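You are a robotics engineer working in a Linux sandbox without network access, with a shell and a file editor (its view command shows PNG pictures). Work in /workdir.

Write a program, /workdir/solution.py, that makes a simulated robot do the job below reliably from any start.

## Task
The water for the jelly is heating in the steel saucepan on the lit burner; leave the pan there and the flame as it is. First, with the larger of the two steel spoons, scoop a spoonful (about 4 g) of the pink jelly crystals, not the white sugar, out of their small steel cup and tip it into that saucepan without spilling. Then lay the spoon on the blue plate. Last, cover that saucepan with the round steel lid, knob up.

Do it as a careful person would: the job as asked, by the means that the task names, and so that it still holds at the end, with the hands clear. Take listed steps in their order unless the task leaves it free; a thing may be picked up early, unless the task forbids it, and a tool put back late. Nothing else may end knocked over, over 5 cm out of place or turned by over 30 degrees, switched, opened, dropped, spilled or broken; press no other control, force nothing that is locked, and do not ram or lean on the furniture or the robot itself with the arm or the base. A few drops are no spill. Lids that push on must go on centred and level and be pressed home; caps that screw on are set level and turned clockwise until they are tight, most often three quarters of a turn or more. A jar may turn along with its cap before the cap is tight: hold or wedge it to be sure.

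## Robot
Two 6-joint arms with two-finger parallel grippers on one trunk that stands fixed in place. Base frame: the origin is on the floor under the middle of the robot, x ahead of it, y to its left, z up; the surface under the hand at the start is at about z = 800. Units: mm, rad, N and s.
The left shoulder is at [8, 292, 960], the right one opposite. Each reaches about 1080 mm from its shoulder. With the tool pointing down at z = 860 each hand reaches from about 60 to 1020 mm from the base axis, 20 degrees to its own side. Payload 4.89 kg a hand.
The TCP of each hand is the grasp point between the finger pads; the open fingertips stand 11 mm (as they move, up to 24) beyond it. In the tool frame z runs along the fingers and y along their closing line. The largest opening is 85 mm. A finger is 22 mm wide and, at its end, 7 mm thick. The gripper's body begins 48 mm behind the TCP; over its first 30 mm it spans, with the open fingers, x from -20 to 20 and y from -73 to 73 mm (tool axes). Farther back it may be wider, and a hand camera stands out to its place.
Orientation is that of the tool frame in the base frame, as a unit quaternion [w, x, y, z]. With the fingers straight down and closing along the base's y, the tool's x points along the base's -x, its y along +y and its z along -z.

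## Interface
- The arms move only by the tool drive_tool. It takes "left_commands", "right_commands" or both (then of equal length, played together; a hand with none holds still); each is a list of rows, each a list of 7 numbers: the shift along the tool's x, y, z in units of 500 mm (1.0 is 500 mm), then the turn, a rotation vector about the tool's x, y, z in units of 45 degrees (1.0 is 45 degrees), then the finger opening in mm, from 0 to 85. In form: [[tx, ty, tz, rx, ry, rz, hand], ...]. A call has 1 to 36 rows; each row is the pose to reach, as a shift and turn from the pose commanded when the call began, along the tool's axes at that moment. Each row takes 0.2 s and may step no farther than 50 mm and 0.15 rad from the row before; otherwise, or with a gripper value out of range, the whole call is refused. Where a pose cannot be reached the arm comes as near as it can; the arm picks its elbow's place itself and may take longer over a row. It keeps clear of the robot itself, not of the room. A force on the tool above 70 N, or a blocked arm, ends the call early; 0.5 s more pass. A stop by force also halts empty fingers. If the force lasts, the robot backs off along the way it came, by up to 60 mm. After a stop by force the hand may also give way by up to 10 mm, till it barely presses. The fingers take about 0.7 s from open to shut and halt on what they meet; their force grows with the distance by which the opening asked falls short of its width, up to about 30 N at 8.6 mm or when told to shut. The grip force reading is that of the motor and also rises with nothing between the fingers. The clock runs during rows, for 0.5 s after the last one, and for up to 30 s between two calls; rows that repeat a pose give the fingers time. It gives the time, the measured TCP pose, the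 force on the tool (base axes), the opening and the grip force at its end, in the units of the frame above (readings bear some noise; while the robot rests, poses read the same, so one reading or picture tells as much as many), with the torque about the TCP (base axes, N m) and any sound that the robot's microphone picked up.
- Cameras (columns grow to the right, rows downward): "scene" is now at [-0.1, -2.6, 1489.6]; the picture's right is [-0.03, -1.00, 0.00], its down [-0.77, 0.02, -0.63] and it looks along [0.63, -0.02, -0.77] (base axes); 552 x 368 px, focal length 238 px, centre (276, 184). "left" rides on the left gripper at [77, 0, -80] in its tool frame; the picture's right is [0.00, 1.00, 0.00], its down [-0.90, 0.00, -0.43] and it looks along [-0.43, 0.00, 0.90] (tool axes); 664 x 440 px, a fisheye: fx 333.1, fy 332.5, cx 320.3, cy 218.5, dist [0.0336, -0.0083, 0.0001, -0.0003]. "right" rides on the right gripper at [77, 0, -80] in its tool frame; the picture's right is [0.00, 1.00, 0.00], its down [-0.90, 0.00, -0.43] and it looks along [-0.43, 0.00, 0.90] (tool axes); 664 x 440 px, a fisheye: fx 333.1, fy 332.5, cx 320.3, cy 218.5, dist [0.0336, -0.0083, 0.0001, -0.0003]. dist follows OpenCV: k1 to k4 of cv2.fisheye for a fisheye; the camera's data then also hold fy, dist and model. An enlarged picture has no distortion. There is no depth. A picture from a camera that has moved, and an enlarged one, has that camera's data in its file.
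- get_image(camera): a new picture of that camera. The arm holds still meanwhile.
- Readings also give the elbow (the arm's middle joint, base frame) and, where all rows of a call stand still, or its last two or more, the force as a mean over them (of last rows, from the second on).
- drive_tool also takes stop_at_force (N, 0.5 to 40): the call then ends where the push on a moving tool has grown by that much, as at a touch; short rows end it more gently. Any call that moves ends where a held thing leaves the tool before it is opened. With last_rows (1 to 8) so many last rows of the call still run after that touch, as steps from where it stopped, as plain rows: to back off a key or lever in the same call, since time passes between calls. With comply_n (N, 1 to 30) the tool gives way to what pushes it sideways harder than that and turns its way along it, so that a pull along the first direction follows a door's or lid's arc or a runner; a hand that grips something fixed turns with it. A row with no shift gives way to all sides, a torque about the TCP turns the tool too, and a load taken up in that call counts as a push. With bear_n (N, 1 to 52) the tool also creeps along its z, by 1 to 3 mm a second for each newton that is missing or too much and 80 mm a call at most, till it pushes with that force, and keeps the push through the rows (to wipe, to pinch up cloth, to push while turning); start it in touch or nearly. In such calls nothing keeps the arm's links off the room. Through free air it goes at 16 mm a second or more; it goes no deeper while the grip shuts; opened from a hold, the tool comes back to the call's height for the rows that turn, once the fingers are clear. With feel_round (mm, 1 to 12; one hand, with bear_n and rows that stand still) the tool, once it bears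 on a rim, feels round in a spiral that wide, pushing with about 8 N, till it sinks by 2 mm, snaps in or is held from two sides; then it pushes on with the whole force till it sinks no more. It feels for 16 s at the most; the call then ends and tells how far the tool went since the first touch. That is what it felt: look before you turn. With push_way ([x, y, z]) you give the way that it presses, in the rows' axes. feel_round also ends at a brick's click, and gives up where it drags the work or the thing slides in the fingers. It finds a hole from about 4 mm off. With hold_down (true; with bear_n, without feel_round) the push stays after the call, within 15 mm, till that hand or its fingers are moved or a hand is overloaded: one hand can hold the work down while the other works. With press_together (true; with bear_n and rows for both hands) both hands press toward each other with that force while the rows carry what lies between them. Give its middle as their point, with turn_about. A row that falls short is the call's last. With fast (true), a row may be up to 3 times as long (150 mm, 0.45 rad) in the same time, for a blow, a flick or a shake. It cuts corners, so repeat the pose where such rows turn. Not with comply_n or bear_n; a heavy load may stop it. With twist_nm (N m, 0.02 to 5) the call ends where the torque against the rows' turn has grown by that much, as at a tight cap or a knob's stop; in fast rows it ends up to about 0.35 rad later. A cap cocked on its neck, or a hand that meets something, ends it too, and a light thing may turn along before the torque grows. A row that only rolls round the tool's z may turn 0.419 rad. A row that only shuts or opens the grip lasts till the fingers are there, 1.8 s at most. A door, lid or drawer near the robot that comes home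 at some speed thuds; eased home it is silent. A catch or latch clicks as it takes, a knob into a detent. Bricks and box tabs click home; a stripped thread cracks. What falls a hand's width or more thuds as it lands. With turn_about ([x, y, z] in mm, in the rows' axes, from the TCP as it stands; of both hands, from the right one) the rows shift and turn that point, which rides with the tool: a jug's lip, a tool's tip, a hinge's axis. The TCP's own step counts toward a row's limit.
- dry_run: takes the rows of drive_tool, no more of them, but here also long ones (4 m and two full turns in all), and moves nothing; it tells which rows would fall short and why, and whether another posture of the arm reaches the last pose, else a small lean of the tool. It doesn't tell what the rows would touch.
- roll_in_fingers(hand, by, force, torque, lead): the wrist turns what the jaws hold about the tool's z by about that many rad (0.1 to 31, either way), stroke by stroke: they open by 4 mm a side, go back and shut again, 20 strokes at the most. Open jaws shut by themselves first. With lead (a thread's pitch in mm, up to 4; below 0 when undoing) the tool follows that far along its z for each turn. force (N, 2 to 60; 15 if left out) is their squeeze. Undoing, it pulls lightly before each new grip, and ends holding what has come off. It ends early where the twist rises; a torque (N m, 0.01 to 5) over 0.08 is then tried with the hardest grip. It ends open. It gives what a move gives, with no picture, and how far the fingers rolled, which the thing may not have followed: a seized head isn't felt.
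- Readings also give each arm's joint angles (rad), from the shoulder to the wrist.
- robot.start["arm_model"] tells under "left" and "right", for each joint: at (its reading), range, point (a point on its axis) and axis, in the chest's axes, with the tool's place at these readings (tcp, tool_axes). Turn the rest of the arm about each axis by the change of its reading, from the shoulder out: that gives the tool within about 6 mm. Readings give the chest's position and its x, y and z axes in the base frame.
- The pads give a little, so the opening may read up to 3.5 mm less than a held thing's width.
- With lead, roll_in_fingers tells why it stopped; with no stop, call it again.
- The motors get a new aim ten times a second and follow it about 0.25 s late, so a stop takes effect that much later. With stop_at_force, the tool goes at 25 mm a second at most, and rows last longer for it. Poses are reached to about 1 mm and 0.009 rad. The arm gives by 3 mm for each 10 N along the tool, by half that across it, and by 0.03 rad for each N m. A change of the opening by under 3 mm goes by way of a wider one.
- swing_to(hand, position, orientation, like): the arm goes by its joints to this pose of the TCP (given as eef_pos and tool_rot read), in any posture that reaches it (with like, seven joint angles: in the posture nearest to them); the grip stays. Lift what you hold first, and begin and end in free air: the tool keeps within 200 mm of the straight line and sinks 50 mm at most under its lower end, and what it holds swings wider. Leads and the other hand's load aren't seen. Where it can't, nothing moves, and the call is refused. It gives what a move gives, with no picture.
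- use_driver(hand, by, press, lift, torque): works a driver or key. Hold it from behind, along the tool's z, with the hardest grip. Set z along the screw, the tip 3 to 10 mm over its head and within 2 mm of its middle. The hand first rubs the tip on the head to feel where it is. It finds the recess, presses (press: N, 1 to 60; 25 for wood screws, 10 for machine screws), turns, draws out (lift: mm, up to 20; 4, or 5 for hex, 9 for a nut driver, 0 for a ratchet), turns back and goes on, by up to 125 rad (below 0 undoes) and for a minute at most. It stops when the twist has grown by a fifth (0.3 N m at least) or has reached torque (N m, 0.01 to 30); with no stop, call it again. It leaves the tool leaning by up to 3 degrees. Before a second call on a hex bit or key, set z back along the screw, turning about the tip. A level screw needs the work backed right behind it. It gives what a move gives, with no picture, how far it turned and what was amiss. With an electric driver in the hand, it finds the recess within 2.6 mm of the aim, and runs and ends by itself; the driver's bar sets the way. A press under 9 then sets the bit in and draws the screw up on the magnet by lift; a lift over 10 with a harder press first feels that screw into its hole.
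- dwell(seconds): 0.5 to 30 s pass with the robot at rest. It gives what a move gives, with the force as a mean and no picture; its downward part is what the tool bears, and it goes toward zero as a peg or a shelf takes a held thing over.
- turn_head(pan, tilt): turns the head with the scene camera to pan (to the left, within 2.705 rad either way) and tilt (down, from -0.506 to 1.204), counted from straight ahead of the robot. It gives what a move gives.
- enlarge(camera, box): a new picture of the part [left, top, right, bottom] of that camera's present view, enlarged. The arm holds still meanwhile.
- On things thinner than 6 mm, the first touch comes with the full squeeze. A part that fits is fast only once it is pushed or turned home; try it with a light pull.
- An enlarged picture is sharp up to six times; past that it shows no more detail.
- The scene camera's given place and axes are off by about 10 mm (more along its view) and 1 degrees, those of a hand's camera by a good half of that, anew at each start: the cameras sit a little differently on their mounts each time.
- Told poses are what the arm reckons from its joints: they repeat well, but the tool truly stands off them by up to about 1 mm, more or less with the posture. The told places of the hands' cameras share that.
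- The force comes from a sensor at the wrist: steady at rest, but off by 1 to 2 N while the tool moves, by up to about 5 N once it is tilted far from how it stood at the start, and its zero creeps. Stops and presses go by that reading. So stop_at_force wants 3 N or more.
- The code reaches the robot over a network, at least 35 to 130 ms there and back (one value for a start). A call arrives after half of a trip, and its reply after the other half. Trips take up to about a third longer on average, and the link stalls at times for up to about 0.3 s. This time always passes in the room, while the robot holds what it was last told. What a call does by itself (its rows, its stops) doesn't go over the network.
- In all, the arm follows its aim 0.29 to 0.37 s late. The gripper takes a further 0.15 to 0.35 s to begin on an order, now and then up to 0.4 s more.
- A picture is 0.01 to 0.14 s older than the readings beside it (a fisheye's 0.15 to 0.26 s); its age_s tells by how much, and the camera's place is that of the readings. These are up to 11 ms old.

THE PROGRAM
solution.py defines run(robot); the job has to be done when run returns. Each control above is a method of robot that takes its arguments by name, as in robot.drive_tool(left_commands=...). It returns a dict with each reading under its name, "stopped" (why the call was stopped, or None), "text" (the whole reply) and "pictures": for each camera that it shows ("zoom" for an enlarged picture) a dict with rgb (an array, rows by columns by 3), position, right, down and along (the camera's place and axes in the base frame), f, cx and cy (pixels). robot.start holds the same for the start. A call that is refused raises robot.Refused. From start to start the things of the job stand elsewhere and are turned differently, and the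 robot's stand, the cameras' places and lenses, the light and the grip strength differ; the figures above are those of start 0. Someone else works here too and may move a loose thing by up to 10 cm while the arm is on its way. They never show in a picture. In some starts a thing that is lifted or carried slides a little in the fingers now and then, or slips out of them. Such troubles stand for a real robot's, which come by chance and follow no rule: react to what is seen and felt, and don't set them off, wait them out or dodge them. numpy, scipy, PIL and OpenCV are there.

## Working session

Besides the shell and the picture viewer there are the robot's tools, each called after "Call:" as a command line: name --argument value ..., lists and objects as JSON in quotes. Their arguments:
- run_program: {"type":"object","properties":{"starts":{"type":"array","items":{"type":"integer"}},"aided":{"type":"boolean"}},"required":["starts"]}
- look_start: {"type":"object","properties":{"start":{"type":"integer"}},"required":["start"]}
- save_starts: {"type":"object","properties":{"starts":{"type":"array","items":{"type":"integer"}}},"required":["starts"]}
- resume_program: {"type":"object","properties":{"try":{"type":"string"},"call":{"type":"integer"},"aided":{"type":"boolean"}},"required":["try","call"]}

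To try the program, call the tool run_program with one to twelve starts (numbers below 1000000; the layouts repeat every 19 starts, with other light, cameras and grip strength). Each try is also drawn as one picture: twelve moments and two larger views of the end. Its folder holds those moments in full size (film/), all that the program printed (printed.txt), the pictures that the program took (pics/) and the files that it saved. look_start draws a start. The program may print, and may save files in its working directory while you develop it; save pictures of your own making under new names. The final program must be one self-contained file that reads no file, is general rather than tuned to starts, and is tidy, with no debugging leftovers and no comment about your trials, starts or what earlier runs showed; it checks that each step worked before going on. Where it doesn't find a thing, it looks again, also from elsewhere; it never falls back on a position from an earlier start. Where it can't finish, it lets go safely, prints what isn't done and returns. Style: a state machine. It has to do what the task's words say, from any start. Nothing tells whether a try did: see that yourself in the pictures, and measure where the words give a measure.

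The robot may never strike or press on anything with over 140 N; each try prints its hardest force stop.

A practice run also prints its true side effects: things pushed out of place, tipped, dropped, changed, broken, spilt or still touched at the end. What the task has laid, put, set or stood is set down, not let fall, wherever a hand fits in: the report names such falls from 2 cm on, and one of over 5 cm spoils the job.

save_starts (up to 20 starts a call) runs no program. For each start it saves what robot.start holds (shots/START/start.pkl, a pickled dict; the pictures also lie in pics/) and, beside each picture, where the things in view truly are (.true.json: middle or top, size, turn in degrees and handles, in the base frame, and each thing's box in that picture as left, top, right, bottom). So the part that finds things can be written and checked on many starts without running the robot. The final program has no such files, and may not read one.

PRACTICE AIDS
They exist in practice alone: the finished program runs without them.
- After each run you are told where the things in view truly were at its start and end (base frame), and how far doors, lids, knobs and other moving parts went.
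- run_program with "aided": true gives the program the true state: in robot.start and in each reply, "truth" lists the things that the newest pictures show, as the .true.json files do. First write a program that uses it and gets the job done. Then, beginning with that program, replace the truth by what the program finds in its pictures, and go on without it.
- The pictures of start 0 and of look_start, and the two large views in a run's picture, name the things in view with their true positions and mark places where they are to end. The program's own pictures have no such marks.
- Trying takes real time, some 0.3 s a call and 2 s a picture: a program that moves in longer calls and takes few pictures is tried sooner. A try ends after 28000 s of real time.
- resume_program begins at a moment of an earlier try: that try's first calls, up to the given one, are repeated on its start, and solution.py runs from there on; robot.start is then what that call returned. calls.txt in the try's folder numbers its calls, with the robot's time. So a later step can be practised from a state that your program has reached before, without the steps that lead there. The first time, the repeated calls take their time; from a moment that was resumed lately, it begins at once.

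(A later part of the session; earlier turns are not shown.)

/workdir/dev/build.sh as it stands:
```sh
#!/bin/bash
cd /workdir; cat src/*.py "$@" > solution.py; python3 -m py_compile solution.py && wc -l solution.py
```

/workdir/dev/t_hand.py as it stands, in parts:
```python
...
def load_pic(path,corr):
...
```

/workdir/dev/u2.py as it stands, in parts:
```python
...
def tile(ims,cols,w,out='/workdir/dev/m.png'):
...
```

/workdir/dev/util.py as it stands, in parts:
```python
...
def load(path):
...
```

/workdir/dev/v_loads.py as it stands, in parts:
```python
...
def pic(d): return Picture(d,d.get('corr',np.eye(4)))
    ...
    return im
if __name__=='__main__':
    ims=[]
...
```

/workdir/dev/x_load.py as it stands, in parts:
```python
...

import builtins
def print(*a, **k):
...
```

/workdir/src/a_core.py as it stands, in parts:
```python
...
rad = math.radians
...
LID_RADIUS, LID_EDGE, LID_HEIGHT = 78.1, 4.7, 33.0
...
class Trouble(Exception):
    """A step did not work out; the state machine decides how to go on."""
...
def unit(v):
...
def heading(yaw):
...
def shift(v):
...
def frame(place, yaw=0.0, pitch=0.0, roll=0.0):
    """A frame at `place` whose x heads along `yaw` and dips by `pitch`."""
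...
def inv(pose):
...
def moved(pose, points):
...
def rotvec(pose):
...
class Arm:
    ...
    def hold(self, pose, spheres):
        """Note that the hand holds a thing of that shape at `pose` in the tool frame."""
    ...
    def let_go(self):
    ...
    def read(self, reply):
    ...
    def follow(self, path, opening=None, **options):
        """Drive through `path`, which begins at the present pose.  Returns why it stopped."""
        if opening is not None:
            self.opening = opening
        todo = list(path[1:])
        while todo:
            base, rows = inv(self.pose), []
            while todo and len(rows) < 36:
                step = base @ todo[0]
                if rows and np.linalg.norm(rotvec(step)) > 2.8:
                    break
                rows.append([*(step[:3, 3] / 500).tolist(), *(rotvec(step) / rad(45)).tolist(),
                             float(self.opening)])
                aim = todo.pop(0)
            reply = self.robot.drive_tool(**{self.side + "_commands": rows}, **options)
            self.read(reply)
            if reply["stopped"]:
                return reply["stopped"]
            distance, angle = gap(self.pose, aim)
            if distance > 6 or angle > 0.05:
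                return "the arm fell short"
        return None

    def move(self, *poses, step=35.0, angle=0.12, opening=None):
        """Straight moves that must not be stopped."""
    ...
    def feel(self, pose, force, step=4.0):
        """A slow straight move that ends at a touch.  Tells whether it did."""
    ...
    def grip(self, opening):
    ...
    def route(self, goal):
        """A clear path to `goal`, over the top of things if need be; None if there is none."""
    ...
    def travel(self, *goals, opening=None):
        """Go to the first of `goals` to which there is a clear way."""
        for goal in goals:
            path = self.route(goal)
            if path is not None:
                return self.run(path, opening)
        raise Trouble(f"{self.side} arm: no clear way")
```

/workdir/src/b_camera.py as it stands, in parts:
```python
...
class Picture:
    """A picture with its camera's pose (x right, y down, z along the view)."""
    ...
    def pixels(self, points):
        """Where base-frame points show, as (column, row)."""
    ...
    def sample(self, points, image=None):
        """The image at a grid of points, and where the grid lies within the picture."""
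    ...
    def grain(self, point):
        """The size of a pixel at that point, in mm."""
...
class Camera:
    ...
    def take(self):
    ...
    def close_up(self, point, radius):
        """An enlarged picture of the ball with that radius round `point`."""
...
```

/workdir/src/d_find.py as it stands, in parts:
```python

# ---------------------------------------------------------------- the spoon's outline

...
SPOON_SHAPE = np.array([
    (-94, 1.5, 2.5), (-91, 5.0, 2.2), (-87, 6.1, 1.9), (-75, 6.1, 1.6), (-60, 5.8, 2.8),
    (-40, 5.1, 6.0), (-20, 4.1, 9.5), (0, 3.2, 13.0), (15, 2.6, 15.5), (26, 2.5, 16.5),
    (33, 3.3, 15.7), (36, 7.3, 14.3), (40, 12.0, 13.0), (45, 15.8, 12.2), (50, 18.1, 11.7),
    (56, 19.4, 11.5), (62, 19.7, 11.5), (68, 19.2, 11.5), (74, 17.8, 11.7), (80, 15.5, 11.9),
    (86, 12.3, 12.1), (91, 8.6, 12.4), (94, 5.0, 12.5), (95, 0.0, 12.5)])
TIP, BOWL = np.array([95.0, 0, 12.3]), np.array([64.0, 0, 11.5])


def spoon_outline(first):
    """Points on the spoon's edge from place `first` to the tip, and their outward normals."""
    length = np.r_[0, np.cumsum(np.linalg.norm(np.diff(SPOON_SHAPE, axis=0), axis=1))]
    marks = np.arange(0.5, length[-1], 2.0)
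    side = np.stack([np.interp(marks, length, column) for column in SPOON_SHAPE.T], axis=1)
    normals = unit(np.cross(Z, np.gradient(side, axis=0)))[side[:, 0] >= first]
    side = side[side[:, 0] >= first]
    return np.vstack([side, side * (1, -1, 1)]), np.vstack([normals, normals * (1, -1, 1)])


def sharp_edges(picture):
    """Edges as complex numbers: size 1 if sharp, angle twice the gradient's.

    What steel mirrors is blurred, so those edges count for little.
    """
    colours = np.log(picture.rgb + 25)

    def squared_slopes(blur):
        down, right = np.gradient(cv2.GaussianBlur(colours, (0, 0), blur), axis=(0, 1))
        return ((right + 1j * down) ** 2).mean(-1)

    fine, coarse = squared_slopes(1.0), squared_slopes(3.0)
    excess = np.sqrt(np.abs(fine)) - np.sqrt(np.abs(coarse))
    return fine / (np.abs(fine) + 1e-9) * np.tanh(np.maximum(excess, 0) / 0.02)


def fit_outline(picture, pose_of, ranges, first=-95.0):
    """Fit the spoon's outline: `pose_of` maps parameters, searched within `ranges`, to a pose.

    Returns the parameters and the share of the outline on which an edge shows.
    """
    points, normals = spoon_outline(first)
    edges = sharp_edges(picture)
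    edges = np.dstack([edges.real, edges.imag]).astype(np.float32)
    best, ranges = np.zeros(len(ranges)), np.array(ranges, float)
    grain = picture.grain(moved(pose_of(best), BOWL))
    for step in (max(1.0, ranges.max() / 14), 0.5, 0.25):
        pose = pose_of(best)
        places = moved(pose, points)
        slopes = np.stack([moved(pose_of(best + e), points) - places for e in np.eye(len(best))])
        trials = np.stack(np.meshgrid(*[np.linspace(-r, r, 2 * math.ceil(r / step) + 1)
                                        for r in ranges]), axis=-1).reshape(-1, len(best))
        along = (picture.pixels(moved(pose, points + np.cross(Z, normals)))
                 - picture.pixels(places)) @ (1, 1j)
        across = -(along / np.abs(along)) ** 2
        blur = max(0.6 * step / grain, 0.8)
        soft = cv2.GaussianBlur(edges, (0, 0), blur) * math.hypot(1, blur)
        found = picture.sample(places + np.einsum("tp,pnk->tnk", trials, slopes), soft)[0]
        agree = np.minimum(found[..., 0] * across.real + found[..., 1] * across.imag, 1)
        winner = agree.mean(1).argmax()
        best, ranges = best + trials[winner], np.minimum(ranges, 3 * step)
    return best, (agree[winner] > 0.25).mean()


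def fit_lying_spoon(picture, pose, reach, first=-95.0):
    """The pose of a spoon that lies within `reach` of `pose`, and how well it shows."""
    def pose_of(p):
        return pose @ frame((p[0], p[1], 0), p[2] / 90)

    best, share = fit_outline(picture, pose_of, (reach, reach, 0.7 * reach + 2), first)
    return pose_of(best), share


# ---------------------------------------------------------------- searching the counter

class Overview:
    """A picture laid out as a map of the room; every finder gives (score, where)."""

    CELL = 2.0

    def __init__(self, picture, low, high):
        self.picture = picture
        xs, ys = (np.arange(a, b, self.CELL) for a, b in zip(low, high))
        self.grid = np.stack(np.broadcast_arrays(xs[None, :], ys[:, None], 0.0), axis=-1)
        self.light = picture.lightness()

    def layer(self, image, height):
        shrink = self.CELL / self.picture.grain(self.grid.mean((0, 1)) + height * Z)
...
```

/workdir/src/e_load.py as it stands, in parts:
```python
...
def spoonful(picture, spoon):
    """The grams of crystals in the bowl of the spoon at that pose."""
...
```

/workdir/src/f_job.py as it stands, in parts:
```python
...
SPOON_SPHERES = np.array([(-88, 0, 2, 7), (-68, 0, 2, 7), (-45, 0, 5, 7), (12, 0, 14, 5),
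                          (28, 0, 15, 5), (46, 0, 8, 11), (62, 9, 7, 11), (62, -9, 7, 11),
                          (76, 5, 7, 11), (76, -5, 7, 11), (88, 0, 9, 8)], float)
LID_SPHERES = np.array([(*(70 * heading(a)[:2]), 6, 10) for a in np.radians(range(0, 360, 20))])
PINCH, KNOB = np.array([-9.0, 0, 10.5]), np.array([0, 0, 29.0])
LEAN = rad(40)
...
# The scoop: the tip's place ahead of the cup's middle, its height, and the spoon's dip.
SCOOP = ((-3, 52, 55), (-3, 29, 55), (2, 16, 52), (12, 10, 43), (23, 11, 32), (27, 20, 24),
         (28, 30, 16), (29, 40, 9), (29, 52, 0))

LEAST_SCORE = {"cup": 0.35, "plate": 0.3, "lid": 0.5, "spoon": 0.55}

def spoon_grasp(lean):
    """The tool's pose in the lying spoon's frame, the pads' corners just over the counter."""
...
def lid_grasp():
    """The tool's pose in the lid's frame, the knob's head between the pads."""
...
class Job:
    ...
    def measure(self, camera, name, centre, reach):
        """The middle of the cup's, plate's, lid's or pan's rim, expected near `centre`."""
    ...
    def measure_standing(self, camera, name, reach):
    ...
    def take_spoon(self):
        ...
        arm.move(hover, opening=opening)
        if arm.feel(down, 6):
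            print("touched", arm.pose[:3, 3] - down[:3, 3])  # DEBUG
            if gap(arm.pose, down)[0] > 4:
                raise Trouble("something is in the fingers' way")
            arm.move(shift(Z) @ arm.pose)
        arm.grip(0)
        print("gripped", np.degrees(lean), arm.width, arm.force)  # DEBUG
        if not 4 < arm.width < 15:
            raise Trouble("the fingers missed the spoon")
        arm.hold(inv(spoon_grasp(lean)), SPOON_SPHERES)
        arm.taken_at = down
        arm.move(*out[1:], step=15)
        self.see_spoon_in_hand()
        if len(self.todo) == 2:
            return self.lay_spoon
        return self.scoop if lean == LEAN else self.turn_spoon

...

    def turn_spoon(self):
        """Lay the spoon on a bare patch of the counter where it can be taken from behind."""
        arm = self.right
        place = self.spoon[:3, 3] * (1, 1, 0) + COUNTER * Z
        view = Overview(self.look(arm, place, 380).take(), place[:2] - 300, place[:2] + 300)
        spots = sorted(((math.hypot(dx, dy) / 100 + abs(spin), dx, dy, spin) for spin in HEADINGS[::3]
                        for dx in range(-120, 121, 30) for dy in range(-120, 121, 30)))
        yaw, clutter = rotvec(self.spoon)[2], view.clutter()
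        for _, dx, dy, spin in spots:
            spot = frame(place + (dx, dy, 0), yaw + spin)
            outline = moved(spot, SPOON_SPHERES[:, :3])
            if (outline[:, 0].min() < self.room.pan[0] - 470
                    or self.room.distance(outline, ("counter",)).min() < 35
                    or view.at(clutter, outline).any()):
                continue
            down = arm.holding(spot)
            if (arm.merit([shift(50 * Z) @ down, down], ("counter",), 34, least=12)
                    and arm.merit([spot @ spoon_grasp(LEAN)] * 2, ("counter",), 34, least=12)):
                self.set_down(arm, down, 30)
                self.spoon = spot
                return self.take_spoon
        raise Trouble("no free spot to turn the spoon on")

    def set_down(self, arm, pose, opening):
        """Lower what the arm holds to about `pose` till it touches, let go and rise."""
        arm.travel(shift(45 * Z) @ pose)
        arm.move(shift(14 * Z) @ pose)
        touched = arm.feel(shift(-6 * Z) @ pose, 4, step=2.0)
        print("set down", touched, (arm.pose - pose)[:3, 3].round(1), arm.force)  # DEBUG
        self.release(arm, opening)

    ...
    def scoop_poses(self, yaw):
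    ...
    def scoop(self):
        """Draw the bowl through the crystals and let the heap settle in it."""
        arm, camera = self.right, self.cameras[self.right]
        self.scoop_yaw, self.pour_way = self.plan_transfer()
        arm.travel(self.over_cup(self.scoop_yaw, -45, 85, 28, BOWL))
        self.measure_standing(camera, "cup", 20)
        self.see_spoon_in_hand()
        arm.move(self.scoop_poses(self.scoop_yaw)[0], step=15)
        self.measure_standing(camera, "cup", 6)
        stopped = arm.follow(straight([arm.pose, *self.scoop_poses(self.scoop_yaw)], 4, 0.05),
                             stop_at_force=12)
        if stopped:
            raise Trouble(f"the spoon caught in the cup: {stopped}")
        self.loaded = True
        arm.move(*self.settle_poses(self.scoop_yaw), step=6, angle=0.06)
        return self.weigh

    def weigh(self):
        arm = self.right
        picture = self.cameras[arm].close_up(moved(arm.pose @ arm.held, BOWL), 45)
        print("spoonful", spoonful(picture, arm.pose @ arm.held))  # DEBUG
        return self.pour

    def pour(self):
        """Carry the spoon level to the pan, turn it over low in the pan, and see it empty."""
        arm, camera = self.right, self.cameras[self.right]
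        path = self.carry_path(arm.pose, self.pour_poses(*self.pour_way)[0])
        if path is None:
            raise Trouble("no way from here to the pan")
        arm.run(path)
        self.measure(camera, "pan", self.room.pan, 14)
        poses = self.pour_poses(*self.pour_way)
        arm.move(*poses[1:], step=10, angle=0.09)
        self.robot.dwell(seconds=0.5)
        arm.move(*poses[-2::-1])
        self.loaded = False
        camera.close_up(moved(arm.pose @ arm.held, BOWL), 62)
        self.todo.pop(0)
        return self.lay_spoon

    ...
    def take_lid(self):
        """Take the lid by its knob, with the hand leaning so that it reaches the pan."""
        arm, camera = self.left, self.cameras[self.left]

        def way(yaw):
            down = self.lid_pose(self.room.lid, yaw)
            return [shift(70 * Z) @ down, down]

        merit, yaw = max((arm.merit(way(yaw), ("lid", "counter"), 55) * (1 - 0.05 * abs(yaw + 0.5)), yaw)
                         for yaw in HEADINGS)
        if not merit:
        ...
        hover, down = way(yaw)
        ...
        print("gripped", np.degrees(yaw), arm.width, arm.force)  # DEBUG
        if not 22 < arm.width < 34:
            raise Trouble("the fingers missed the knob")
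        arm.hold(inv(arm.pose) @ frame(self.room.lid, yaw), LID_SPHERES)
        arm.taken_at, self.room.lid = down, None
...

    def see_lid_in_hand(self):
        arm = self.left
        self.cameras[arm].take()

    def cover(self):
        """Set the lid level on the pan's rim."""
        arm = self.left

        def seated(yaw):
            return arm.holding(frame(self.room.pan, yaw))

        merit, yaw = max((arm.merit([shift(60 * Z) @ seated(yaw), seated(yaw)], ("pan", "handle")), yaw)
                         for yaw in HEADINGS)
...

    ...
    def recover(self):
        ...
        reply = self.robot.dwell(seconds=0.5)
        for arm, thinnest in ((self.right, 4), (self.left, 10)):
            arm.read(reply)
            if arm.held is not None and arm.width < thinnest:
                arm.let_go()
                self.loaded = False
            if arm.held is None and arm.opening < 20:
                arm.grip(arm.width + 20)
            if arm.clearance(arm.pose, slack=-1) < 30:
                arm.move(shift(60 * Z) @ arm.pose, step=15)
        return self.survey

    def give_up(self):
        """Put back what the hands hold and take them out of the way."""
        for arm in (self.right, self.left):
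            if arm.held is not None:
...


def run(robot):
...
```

View /workdir/dev/m.png

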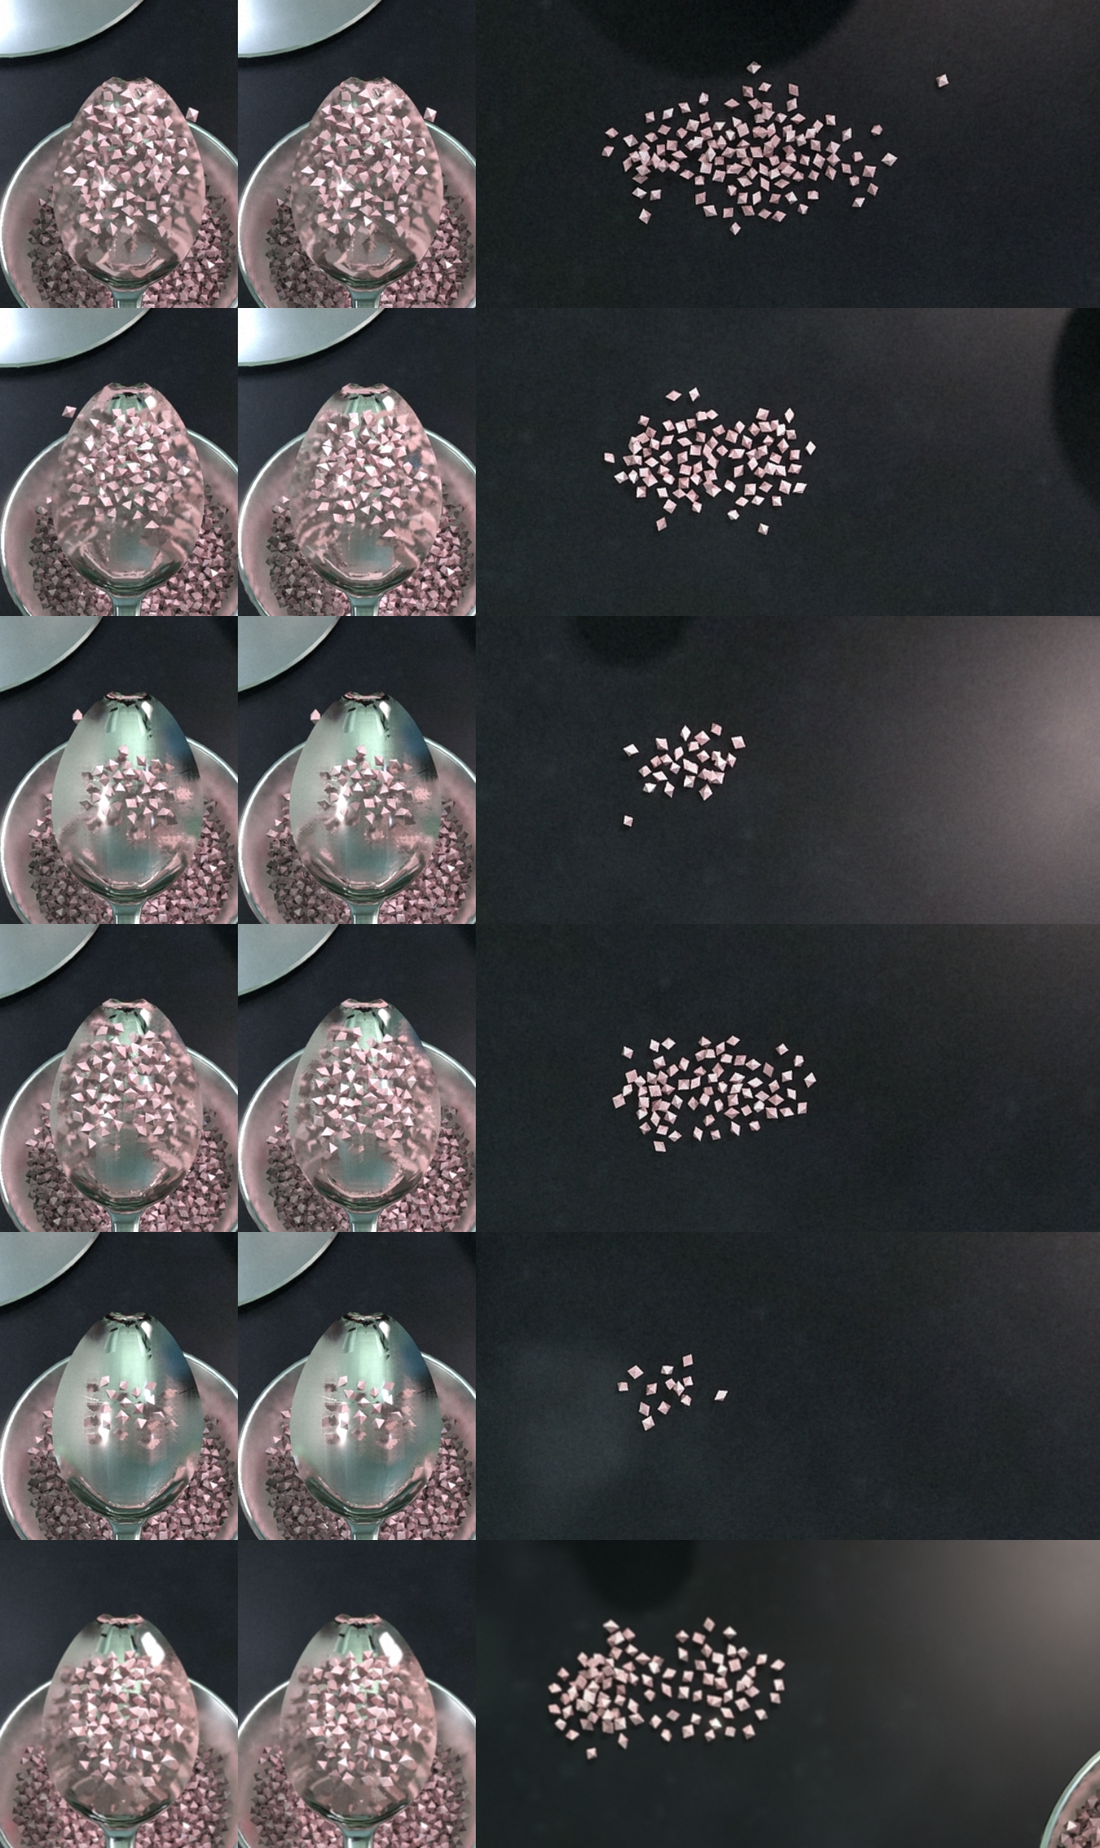

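```bash
cd /workdir && python3 - <<'EOF'
p='src/d_find.py'; s=open(p).read()
a=s.index("        found = picture.sample(places + np.einsum"); b=s.index("        winner = agree")
s=s[:a]+'''        found = np.concatenate([picture.sample(places + np.tensordot(some, slopes, 1), soft)[0]
                                for some in np.array_split(trials, len(trials) // 5000 + 1)])
        agree = np.minimum(found[..., 0] * across.real + found[..., 1] * across.imag, 1)
'''+s[b:]
s=s.replace('''def fit_lying_spoon(''','''def fit_held_spoon(picture, pose):
    """The pose of a spoon that may have slid from `pose` in the fingers, and how well it shows."""
    def pose_of(p):
        return pose @ frame(PINCH + p[0] * X, p[2] / 75, p[1] / 75, p[3] / 15) @ shift(-PINCH)

    best, share = fit_outline(picture, pose_of, (18, 20, 5, 3), first=8)
    return pose_of(best), share


def fit_lying_spoon(''')
s=s.replace("TIP, BOWL = np.array([95.0, 0, 12.3]), np.array([64.0, 0, 11.5])","PINCH, BOWL, TIP = np.array([(-9, 0, 10.5), (64, 0, 11.5), (95, 0, 12.3)])")
s=s.replace("best, ranges = best + trials[winner], np.minimum(ranges, 3 * step)","best, ranges = best + trials[winner], np.minimum(ranges, 2.9 * step)")
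open(p,'w').write(s)
p='src/f_job.py'; s=open(p).read()
s=s.replace("PINCH, KNOB = np.array([-9.0, 0, 10.5]), np.array([0, 0, 29.0])","KNOB = np.array([0, 0, 29.0])")
open(p,'w').write(s)
EOF
cat > dev/mkset.py <<'EOF'
from v_loads import *
import os
def count(rec):
    p=pic(rec['count']); c=rec['zone']; h=heading(rec['yaw']); n=np.cross(Z,h)
    a,b=np.meshgrid(np.arange(-80,80,.2),np.arange(-34,34,.2))
    im,_=p.sample(c+2*Z+a[...,None]*h+b[...,None]*n); L=im[...,0]
    bg=cv2.morphologyEx(cv2.GaussianBlur(L,(0,0),2),cv2.MORPH_OPEN,np.ones((121,121),np.uint8)); bg=cv2.GaussianBlur(bg,(0,0),25)
    rough=(L-bg>35)&(im[...,0]>1.08*im[...,1])
    if rough.sum()<30: return np.zeros(0),im
    m=((L-bg>0.42*np.median((L-bg)[rough]))&(cv2.dilate(rough.astype(np.uint8),np.ones((9,9)))>0)).astype(np.uint8)
    k,lab,st,cen=cv2.connectedComponentsWithStats(m); A=st[1:,4]*.04
    return A[(A>2)&(A<700)],im
out=pickle.load(open('set.pkl','rb')) if os.path.exists('set.pkl') else {}
for f in sys.argv[1:]:
    if not os.path.exists(f'/workdir/runs/{f}/loads.pkl'): continue
    D=[r for r in pickle.load(open(f'/workdir/runs/{f}/loads.pkl','rb')) if 'count' in r]
    if not D: continue
    C=[count(r) for r in D]; allA=np.concatenate([c[0] for c in C]); one=allA[(allA>4)&(allA<11.5)].mean()
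    ns=[]
    for r,(A,im) in zip(D,C):
        n=int(np.maximum(1,np.round(A/one)).sum()); d=r.get('second',r['first'])
        pose,sh=fit_held_spoon(pic(d),d['tool']@inv(spoon_grasp(LEAN)) if f.startswith('009') else d['spoon'])
        e=inv(d['tool']@inv(spoon_grasp(LEAN)))@pose
        out[f,r['k']]=dict(n=n,pic=d,pose=pose,share=sh,after=r['after'],depth=r['depth'],shed=r['shed'],exit=r.get('exit'),im=im)
        ns.append(f"{n}(d{r['depth']:.1f} e{r.get('exit') or 0:.0f} sh{sh:.2f} r{np.degrees(rotvec(e)[0]):.0f})")
    print(f,f'one={one:.1f}',*ns,'sum',sum(out[f,r['k']]['n'] for r in D))
pickle.dump(out,open('set.pkl','wb'))
EOF
cd dev; python3 mkset.py 009_start19 009_start2 010_start21 010_start22 010_start23
cat > t_est.py <<'EOF'
from v_loads import *
DS=pickle.load(open('set.pkl','rb'))
def rect(d,pose,cell=0.2):
    p=pic(d); x,y=np.meshgrid(np.arange(32,98,cell),np.arange(-22,22,cell),indexing='ij')
    im,_=p.sample(moved(pose,np.stack([x,y,0*x+8.5],-1))); inside=np.abs(y)<np.interp(x,SPOON_SHAPE[:,0],SPOON_SHAPE[:,1])-1.5
    return im[::-1],inside[::-1]
if __name__=='__main__':
    ims=[]
    for k,r in sorted(DS.items(),key=lambda kv:kv[1]['n']):
        if r['n']<5 and k[1]==3: continue
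        im,ins=rect(r['pic'],r['pose']); L=np.log(im.mean(-1)+25)
        e=np.abs(cv2.GaussianBlur(L,(0,0),1)-cv2.GaussianBlur(L,(0,0),2.5)); e=cv2.GaussianBlur(np.minimum(e,0.08),(0,0),6)
        o=np.hstack([im,np.dstack([e*4000*ins]*3)]).astype(np.float32); o=np.ascontiguousarray(np.clip(o,0,255).astype(np.uint8)); cv2.putText(o,str(r['n']),(5,25),0,0.9,(255,255,0),2); ims.append(o)
    tile(ims,4,350)
EOF
python3 t_est.py
```

```text
009_start19 one=7.9 51(d0.0 e0 sh0.83 r8) 45(d3.8 e0 sh0.81 r6) 0(d-3.5 e0 sh0.82 r6) 5(d4.4 e0 sh0.85 r6) sum 101
009_start2 one=6.6 41(d0.0 e0 sh0.81 r-1) 7(d2.1 e0 sh0.87 r-3) 3(d-4.9 e0 sh0.89 r-2) 24(d4.1 e0 sh0.88 r1) 5(d2.8 e0 sh0.84 r-1) sum 80
010_start21 one=8.8 51(d0.0 e0 sh0.83 r-24) 0(d4.4 e0 sh0.50 r13) sum 51
010_start22 one=8.0 98(d0.0 e0 sh0.80 r2) sum 98
010_start23 one=6.9 116(d0.0 e0 sh0.86 r-0) 82(d2.2 e0 sh0.79 r1) 27(d-1.7 e0 sh0.81 r-1) 70(d3.8 e0 sh0.84 r-0) 13(d-0.3 e0 sh0.83 r0) sum 308
```

View /workdir/dev/m.png

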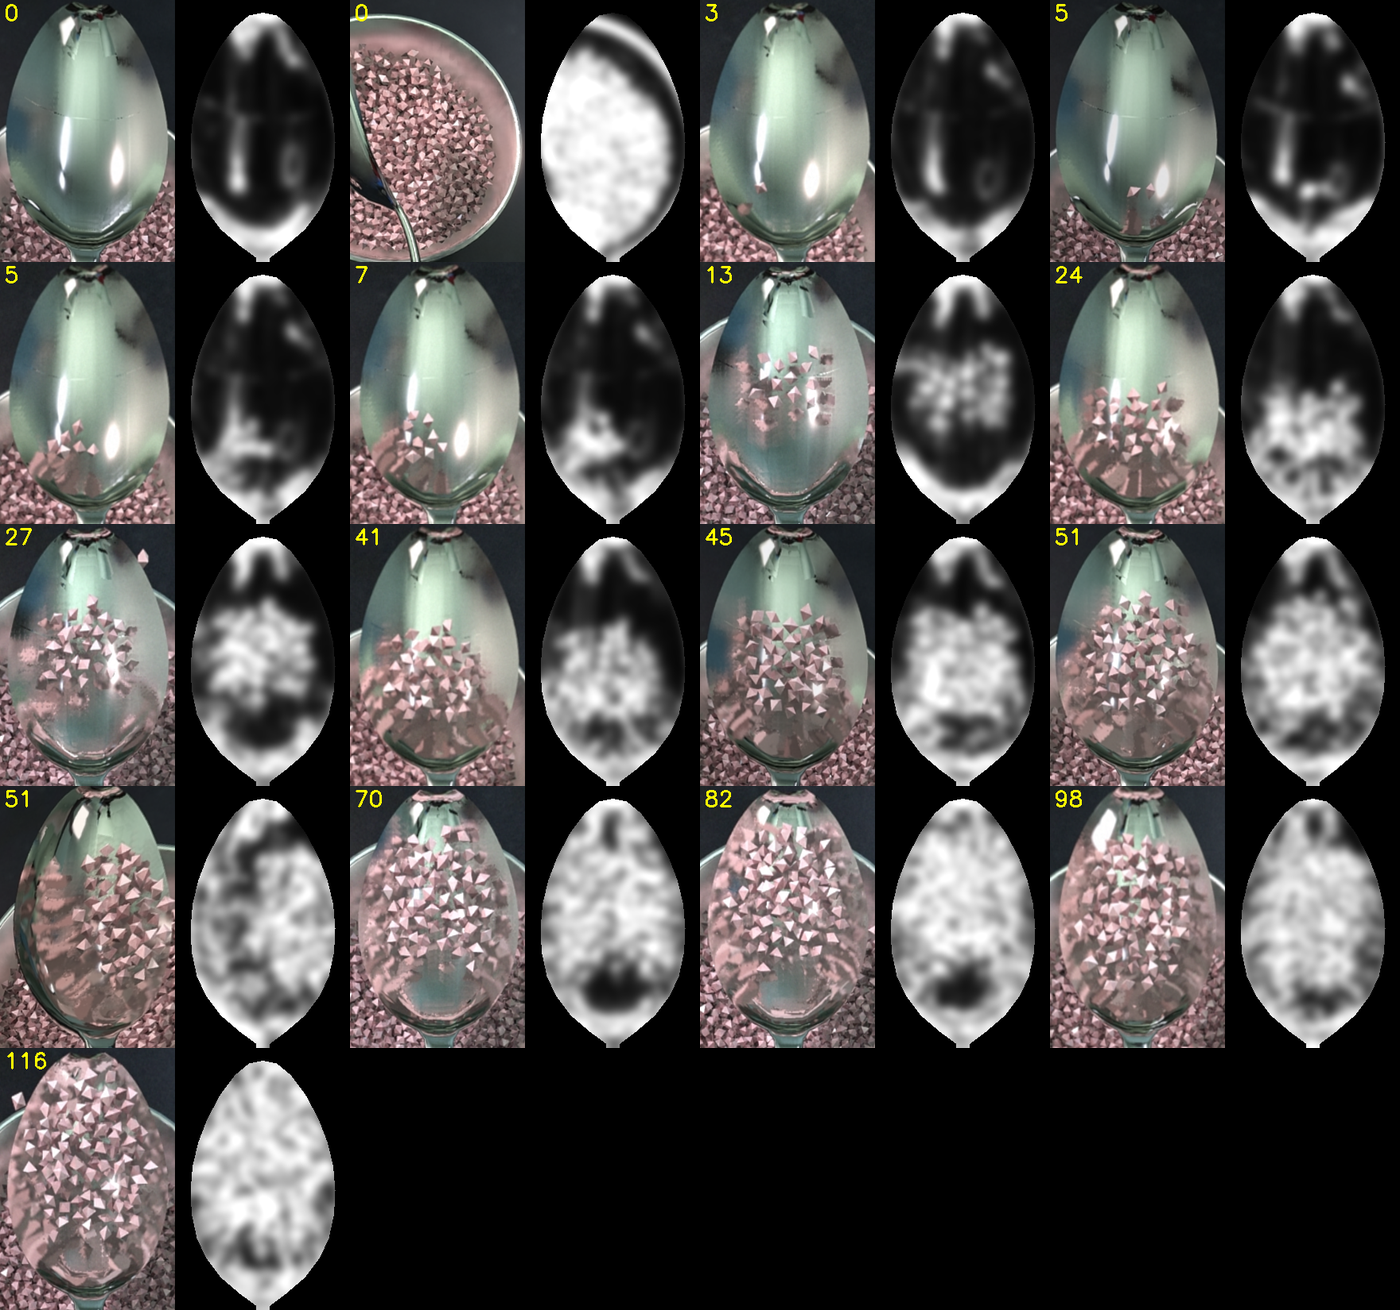

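```bash
cd /workdir && python3 - <<'EOF'
p='src/d_find.py'; s=open(p).read()
a=s.index("def spoon_outline("); b=s.index("def sharp_edges(")
s=s[:a]+'''def spoon_outline(first):
    """Points on the spoon's edge from place `first` to the tip, and the edge's way there."""
    length = np.r_[0, np.cumsum(np.linalg.norm(np.diff(SPOON_SHAPE, axis=0), axis=1))]
    marks = np.arange(0.5, length[-1], 2.0)
    side = np.stack([np.interp(marks, length, column) for column in SPOON_SHAPE.T], axis=1)
    side = side[side[:, 0] >= first]
    ways = unit(np.gradient(side, axis=0))
    return np.vstack([side, side * (1, -1, 1)]), np.vstack([ways, ways * (1, -1, 1)])


def lid_outline():
    """The same for what the fingers leave in sight of the lid's rim and of its knob."""
    rim, knob = np.radians(np.r_[-96:97:3]), np.radians(np.r_[-50:51:10, 130:231:10])
    points = [LID_RADIUS * heading(a) + LID_EDGE * Z for a in rim]
    points += [KNOB + KNOB_RADIUS * heading(a) for a in knob]
    return np.array(points), np.array([heading(a + math.pi / 2) for a in np.r_[rim, knob]])


'''+s[b:]
s=s.replace('''def fit_outline(picture, pose_of, ranges, first=-95.0):
    """Fit the spoon's outline: `pose_of` maps parameters, searched within `ranges`, to a pose.

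    Returns the parameters and the share of the outline on which an edge shows.
    """
    points, normals = spoon_outline(first)
''','''def fit_outline(picture, outline, pose_of, ranges):
    """Fit a thing's outline: `pose_of` maps parameters, searched within `ranges`, to a pose.

    Returns the pose and the share of the outline on which an edge shows.
    """
    points, ways = outline
''')
s=s.replace("grain = picture.grain(moved(pose_of(best), BOWL))","grain = picture.grain(moved(pose_of(best), points.mean(0)))")
s=s.replace('''        along = (picture.pixels(moved(pose, points + np.cross(Z, normals)))
                 - picture.pixels(places)) @ (1, 1j)''','''        along = (picture.pixels(moved(pose, points + ways)) - picture.pixels(places)) @ (1, 1j)''')
s=s.replace("    return best, (agree[winner] > 0.25).mean()","    return pose_of(best), (agree[winner] > 0.25).mean()")
a=s.index("def fit_held_spoon("); b=s.index("# ---------------------------------------------------------------- searching")
s=s[:a]+'''def fit_lying_spoon(picture, pose, reach, first=-95.0):
    """The spoon, lying within `reach` of `pose`."""
    return fit_outline(picture, spoon_outline(first), lambda p: pose @ frame((p[0], p[1], 0), p[2] / 90),
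                       (reach, reach, 0.7 * reach + 2))


def fit_held_spoon(picture, pose):
    """The spoon, which may have slid or turned from `pose` in the fingers."""
    def pose_of(p):
        return pose @ frame(PINCH + p[0] * X, p[2] / 75, p[1] / 75, p[3] / 15) @ shift(-PINCH)

    return fit_outline(picture, spoon_outline(8), pose_of, (18, 20, 5, 3))


def fit_held_lid(picture, pose):
    """The lid, which may have slid or swung from `pose` in the fingers."""
    def pose_of(p):
        return pose @ frame(KNOB + p[:3], 0, p[3] / 50) @ shift(-KNOB)

    return fit_outline(picture, lid_outline(), pose_of, (10, 1, 7, 14))


'''+s[b:]
s=s.replace("# ---------------------------------------------------------------- the spoon's outline","# ---------------------------------------------------------------- outlines")
s=s.replace("PINCH, BOWL, TIP =","KNOB, KNOB_RADIUS = np.array([0, 0, 29.0]), 15.0\nPINCH, BOWL, TIP =")
open(p,'w').write(s)
p='src/f_job.py'; s=open(p).read()
s=s.replace("KNOB = np.array([0, 0, 29.0])\n","")
open(p,'w').write(s)
p='src/a_core.py'; s=open(p).read()
s=s.replace('''        """Go to the first of `goals` to which there is a clear way."""
        for goal in goals:
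            path = self.route(goal)
            if path is not None:
                return self.run(path, opening)
''','''        """Go to the first of `goals` to which there is a clear way."""
        if opening is not None:
            self.opening = opening
        for goal in goals:
            path = self.route(goal)
            if path is not None:
                return self.run(path)
''')
open(p,'w').write(s)
EOF
cd dev; cat > t_lidh.py <<'EOF'
from t_hand import *
st=pickle.load(open('/workdir/shots/0/start.pkl','rb'))
class A: pass
w,x,y,z=st['left_tool_rot']; T=shift(st['left_eef_pos']); T[:3,:3]=Rotation.from_quat([x,y,z,w]).as_matrix()
mount=inv(T)@Picture(st['pictures']['left'],np.eye(4)).told
corr=pickle.load(open('corr.pkl','rb'))[0,'lid']; ims=[]
for n in (109,113):
    d=load_pic(f'/workdir/runs/008_start0/pics/{n}_left.png',corr); p=pic(d); before=p.told@inv(mount)@inv(lid_grasp())
    t=time.time(); pose,sh=fit_held_lid(p,before); e=inv(before)@pose; print(e[:3,3],np.degrees(rotvec(e)),sh,time.time()-t)
    im=d['rgb'].copy()
    for u,v in p.pixels(moved(pose,lid_outline()[0])): cv2.circle(im,(int(u),int(v)),1,(255,0,0),-1)
    ims.append(im)
tile(ims,2,664)
EOF
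python3 t_lidh.py
```

```text
[1.62 1.   1.  ] [0.   0.28 0.  ] 1.0 0.41384291648864746
[1.48 1.   1.21] [ 0.    0.55 -0.  ] 0.9655172413793104 0.37044596672058105
```

View /workdir/dev/m.png

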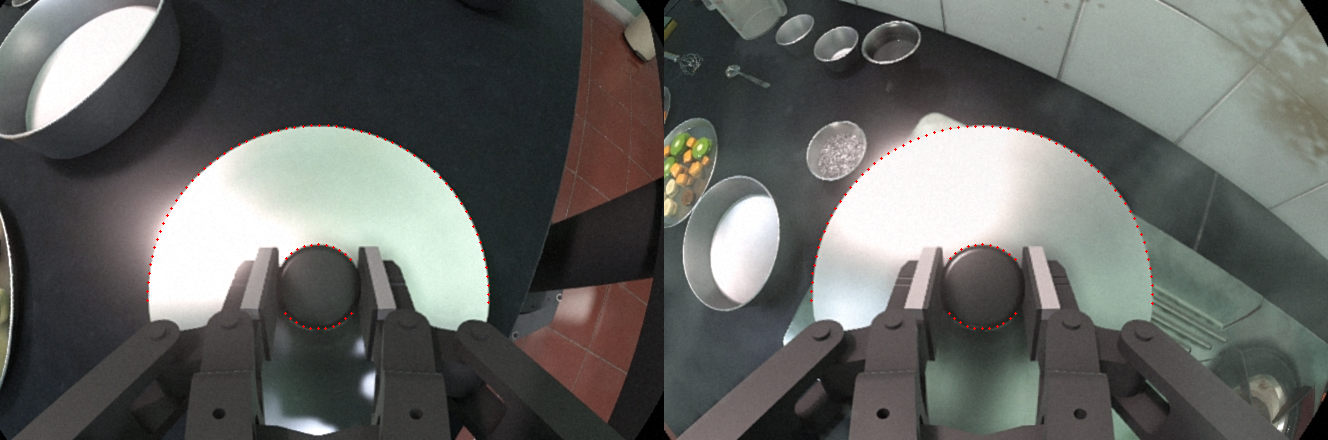

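```bash
cd /workdir && python3 - <<'EOF'
p='src/d_find.py'; s=open(p).read()
s=s.replace("pose_of, (10, 1, 7, 14))","pose_of, (10, 1.5, 7, 14))")
open(p,'w').write(s)

p='src/a_core.py'; s=open(p).read()
s=s.replace('''            if reply["stopped"]:
                return reply["stopped"]
''','''            if "left the tool" in (reply["stopped"] or ""):
                self.let_go()
                raise Trouble(f"{self.side} arm: what it held has slipped out")
            if reply["stopped"]:
                return reply["stopped"]
''')
open(p,'w').write(s)

p='src/f_job.py'; s=open(p).read()
def sub(a,b,new):
    global s
    i=s.index(a); j=s.index(b,i); s=s[:i]+new+s[j:]
sub("SCOOP = (","LEAST_SCORE",'''SCOOP = ((-5, 52, 55), (-5, 29, 55), (-2, 15, 52), (9, 8, 44), (21, 8, 36), (25, 14, 34),
         (25, 40, 34), (27, 46, 16), (29, 52, 0))

''')
s=s.replace('''        if not 4 < arm.width < 15:
            raise Trouble("the fingers missed the spoon")''','''        if not 5 < arm.width < 15:
            arm.grip(opening)
            raise Trouble("the fingers missed the spoon")''')
sub('''        self.see_spoon_in_hand()
        if len(self.todo) == 2:''',"    def turn_spoon",'''        if not self.see_spoon_in_hand() or (len(self.todo) == 3 and not self.fit_to_scoop()):
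            return self.relay_spoon
        return self.scoop if len(self.todo) == 3 else self.lay_spoon

    def see_spoon_in_hand(self):
        """Measure how the spoon sits in the fingers.  Tells whether that could be seen."""
        arm = self.right
        before = arm.pose @ arm.held
        self.bowl_picture = self.cameras[arm].close_up(moved(before, (55, 0, 12)), 62)
        pose, share = fit_held_spoon(self.bowl_picture, before)
        e = spoon_grasp(LEAN) @ inv(arm.pose) @ pose  # DEBUG
        print("in hand", (moved(e, BOWL) - BOWL).round(1), np.degrees(rotvec(e)).round(), round(share, 2), arm.width)  # DEBUG
        keep("bowl", self.bowl_picture, arm, pose)  # DEBUG
        if share > 0.55:
            arm.hold(inv(arm.pose) @ pose, SPOON_SPHERES)
        return share > 0.55

    def fit_to_scoop(self):
        """Whether the spoon sits in the fingers nearly as a grasp from behind leaves it."""
        slid = spoon_grasp(LEAN) @ self.right.held
        roll, pitch, _ = np.abs(rotvec(slid))
        return roll < rad(12) and pitch < rad(12) and abs(moved(slid, PINCH)[0] - PINCH[0]) < 16

''')
s=s.replace("def turn_spoon","def relay_spoon")
s=s.replace('''        arm.move(shift(14 * Z) @ pose)
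        touched = arm.feel(shift(-6 * Z) @ pose, 4, step=2.0)''','''        arm.move(shift(28 * Z) @ pose)
        touched = arm.feel(shift(-10 * Z) @ pose, 4, step=3.0)''')
s=s.replace('''        self.measure_standing(camera, "cup", 20)
        self.see_spoon_in_hand()
        arm.move(self.scoop_poses(self.scoop_yaw)[0], step=15)
        self.measure_standing(camera, "cup", 6)
''','''        self.measure_standing(camera, "cup", 20)
        arm.move(self.scoop_poses(self.scoop_yaw)[0], step=15)
        self.measure_standing(camera, "cup", 6)
        if not (self.see_spoon_in_hand() and self.fit_to_scoop()):
            arm.move(shift(40 * Z) @ arm.pose)
            return self.relay_spoon
''')
sub("    def weigh","    def pour(",'''    def weigh(self):
        self.see_spoon_in_hand()
        print("spoonful", spoonful(self.bowl_picture, self.right.pose @ self.right.held))  # DEBUG
        return self.pour

''')
s=s.replace('''        self.measure(camera, "pan", self.room.pan, 14)
        poses''','''        self.measure(camera, "pan", self.room.pan, 14)
        self.see_spoon_in_hand()
        poses''')
s=s.replace('''        camera.close_up(moved(arm.pose @ arm.held, BOWL), 62)
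''','''        self.see_spoon_in_hand()
''')
s=s.replace('''        if not 22 < arm.width < 34:
''','''        if not 22 < arm.width < 34:
            arm.grip(55)
''')
s=s.replace("arm.hold(inv(arm.pose) @ frame(self.room.lid, yaw), LID_SPHERES)","arm.hold(inv(lid_grasp()), LID_SPHERES)")
sub("    def see_lid_in_hand","    def cover",'''    def see_lid_in_hand(self):
        """Measure how the lid hangs in the fingers, which keep its knob between them."""
        arm = self.left
        pose, share = fit_held_lid(self.cameras[arm].take(), arm.pose @ arm.held)
        held = inv(arm.pose) @ pose
        e = lid_grasp() @ held  # DEBUG
        print("lid in hand", (moved(e, KNOB) - KNOB).round(1), np.degrees(rotvec(e)).round(1), round(share, 2), arm.width)  # DEBUG
        if share < 0.55:
            raise Trouble("the lid is not in the fingers as it was")
        arm.hold(shift(-held[1, 3] * Y) @ held, LID_SPHERES)

''')
s=s.replace("for arm, thinnest in ((self.right, 4), (self.left, 10)):","for arm in (self.right, self.left):")
s=s.replace('''            if arm.held is not None and arm.width < thinnest:
                arm.let_go()
                self.loaded = False
            if arm.held is None and arm.opening < 20:
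                arm.grip(arm.width + 20)
''','''            if arm.width < 1:
                arm.let_go()
''')
s=s.replace('''                arm.move(shift(60 * Z) @ arm.pose, step=15)
        return self.survey''','''                arm.move(shift(60 * Z) @ arm.pose, step=15)
        self.loaded &= self.right.held is not None
        return self.survey''')
open(p,'w').write(s)
EOF
cat > dev/x_log.py <<'EOF'


import builtins, pickle
KEPT = []
def keep(tag, picture, arm, pose=None):
    KEPT.append(dict(picture.data, tag=tag, corr=inv(picture.told) @ picture.pose, tool=arm.pose, spoon=pose, state=STATE[0]))
    pickle.dump(KEPT, open('kept.pkl', 'wb'))
STATE = ['']
def print(*a, **k):
    text = ' '.join(str(v) for v in a)
    if text.startswith('['): STATE[0] = text
    with open('log.txt', 'a') as f: f.write(text + k.get('end', '\n'))
    if (': ' in text and not text.startswith('{')) or text == 'Done.': builtins.print(text)
EOF
python3 - <<'EOF'
p='/workdir/dev/x_load.py'; s=open(p).read()
s=s[:s.index("import builtins")]
open(p,'w').write(s)
EOF
dev/build.sh dev/x_log.py
```

```text
1264 solution.py
```

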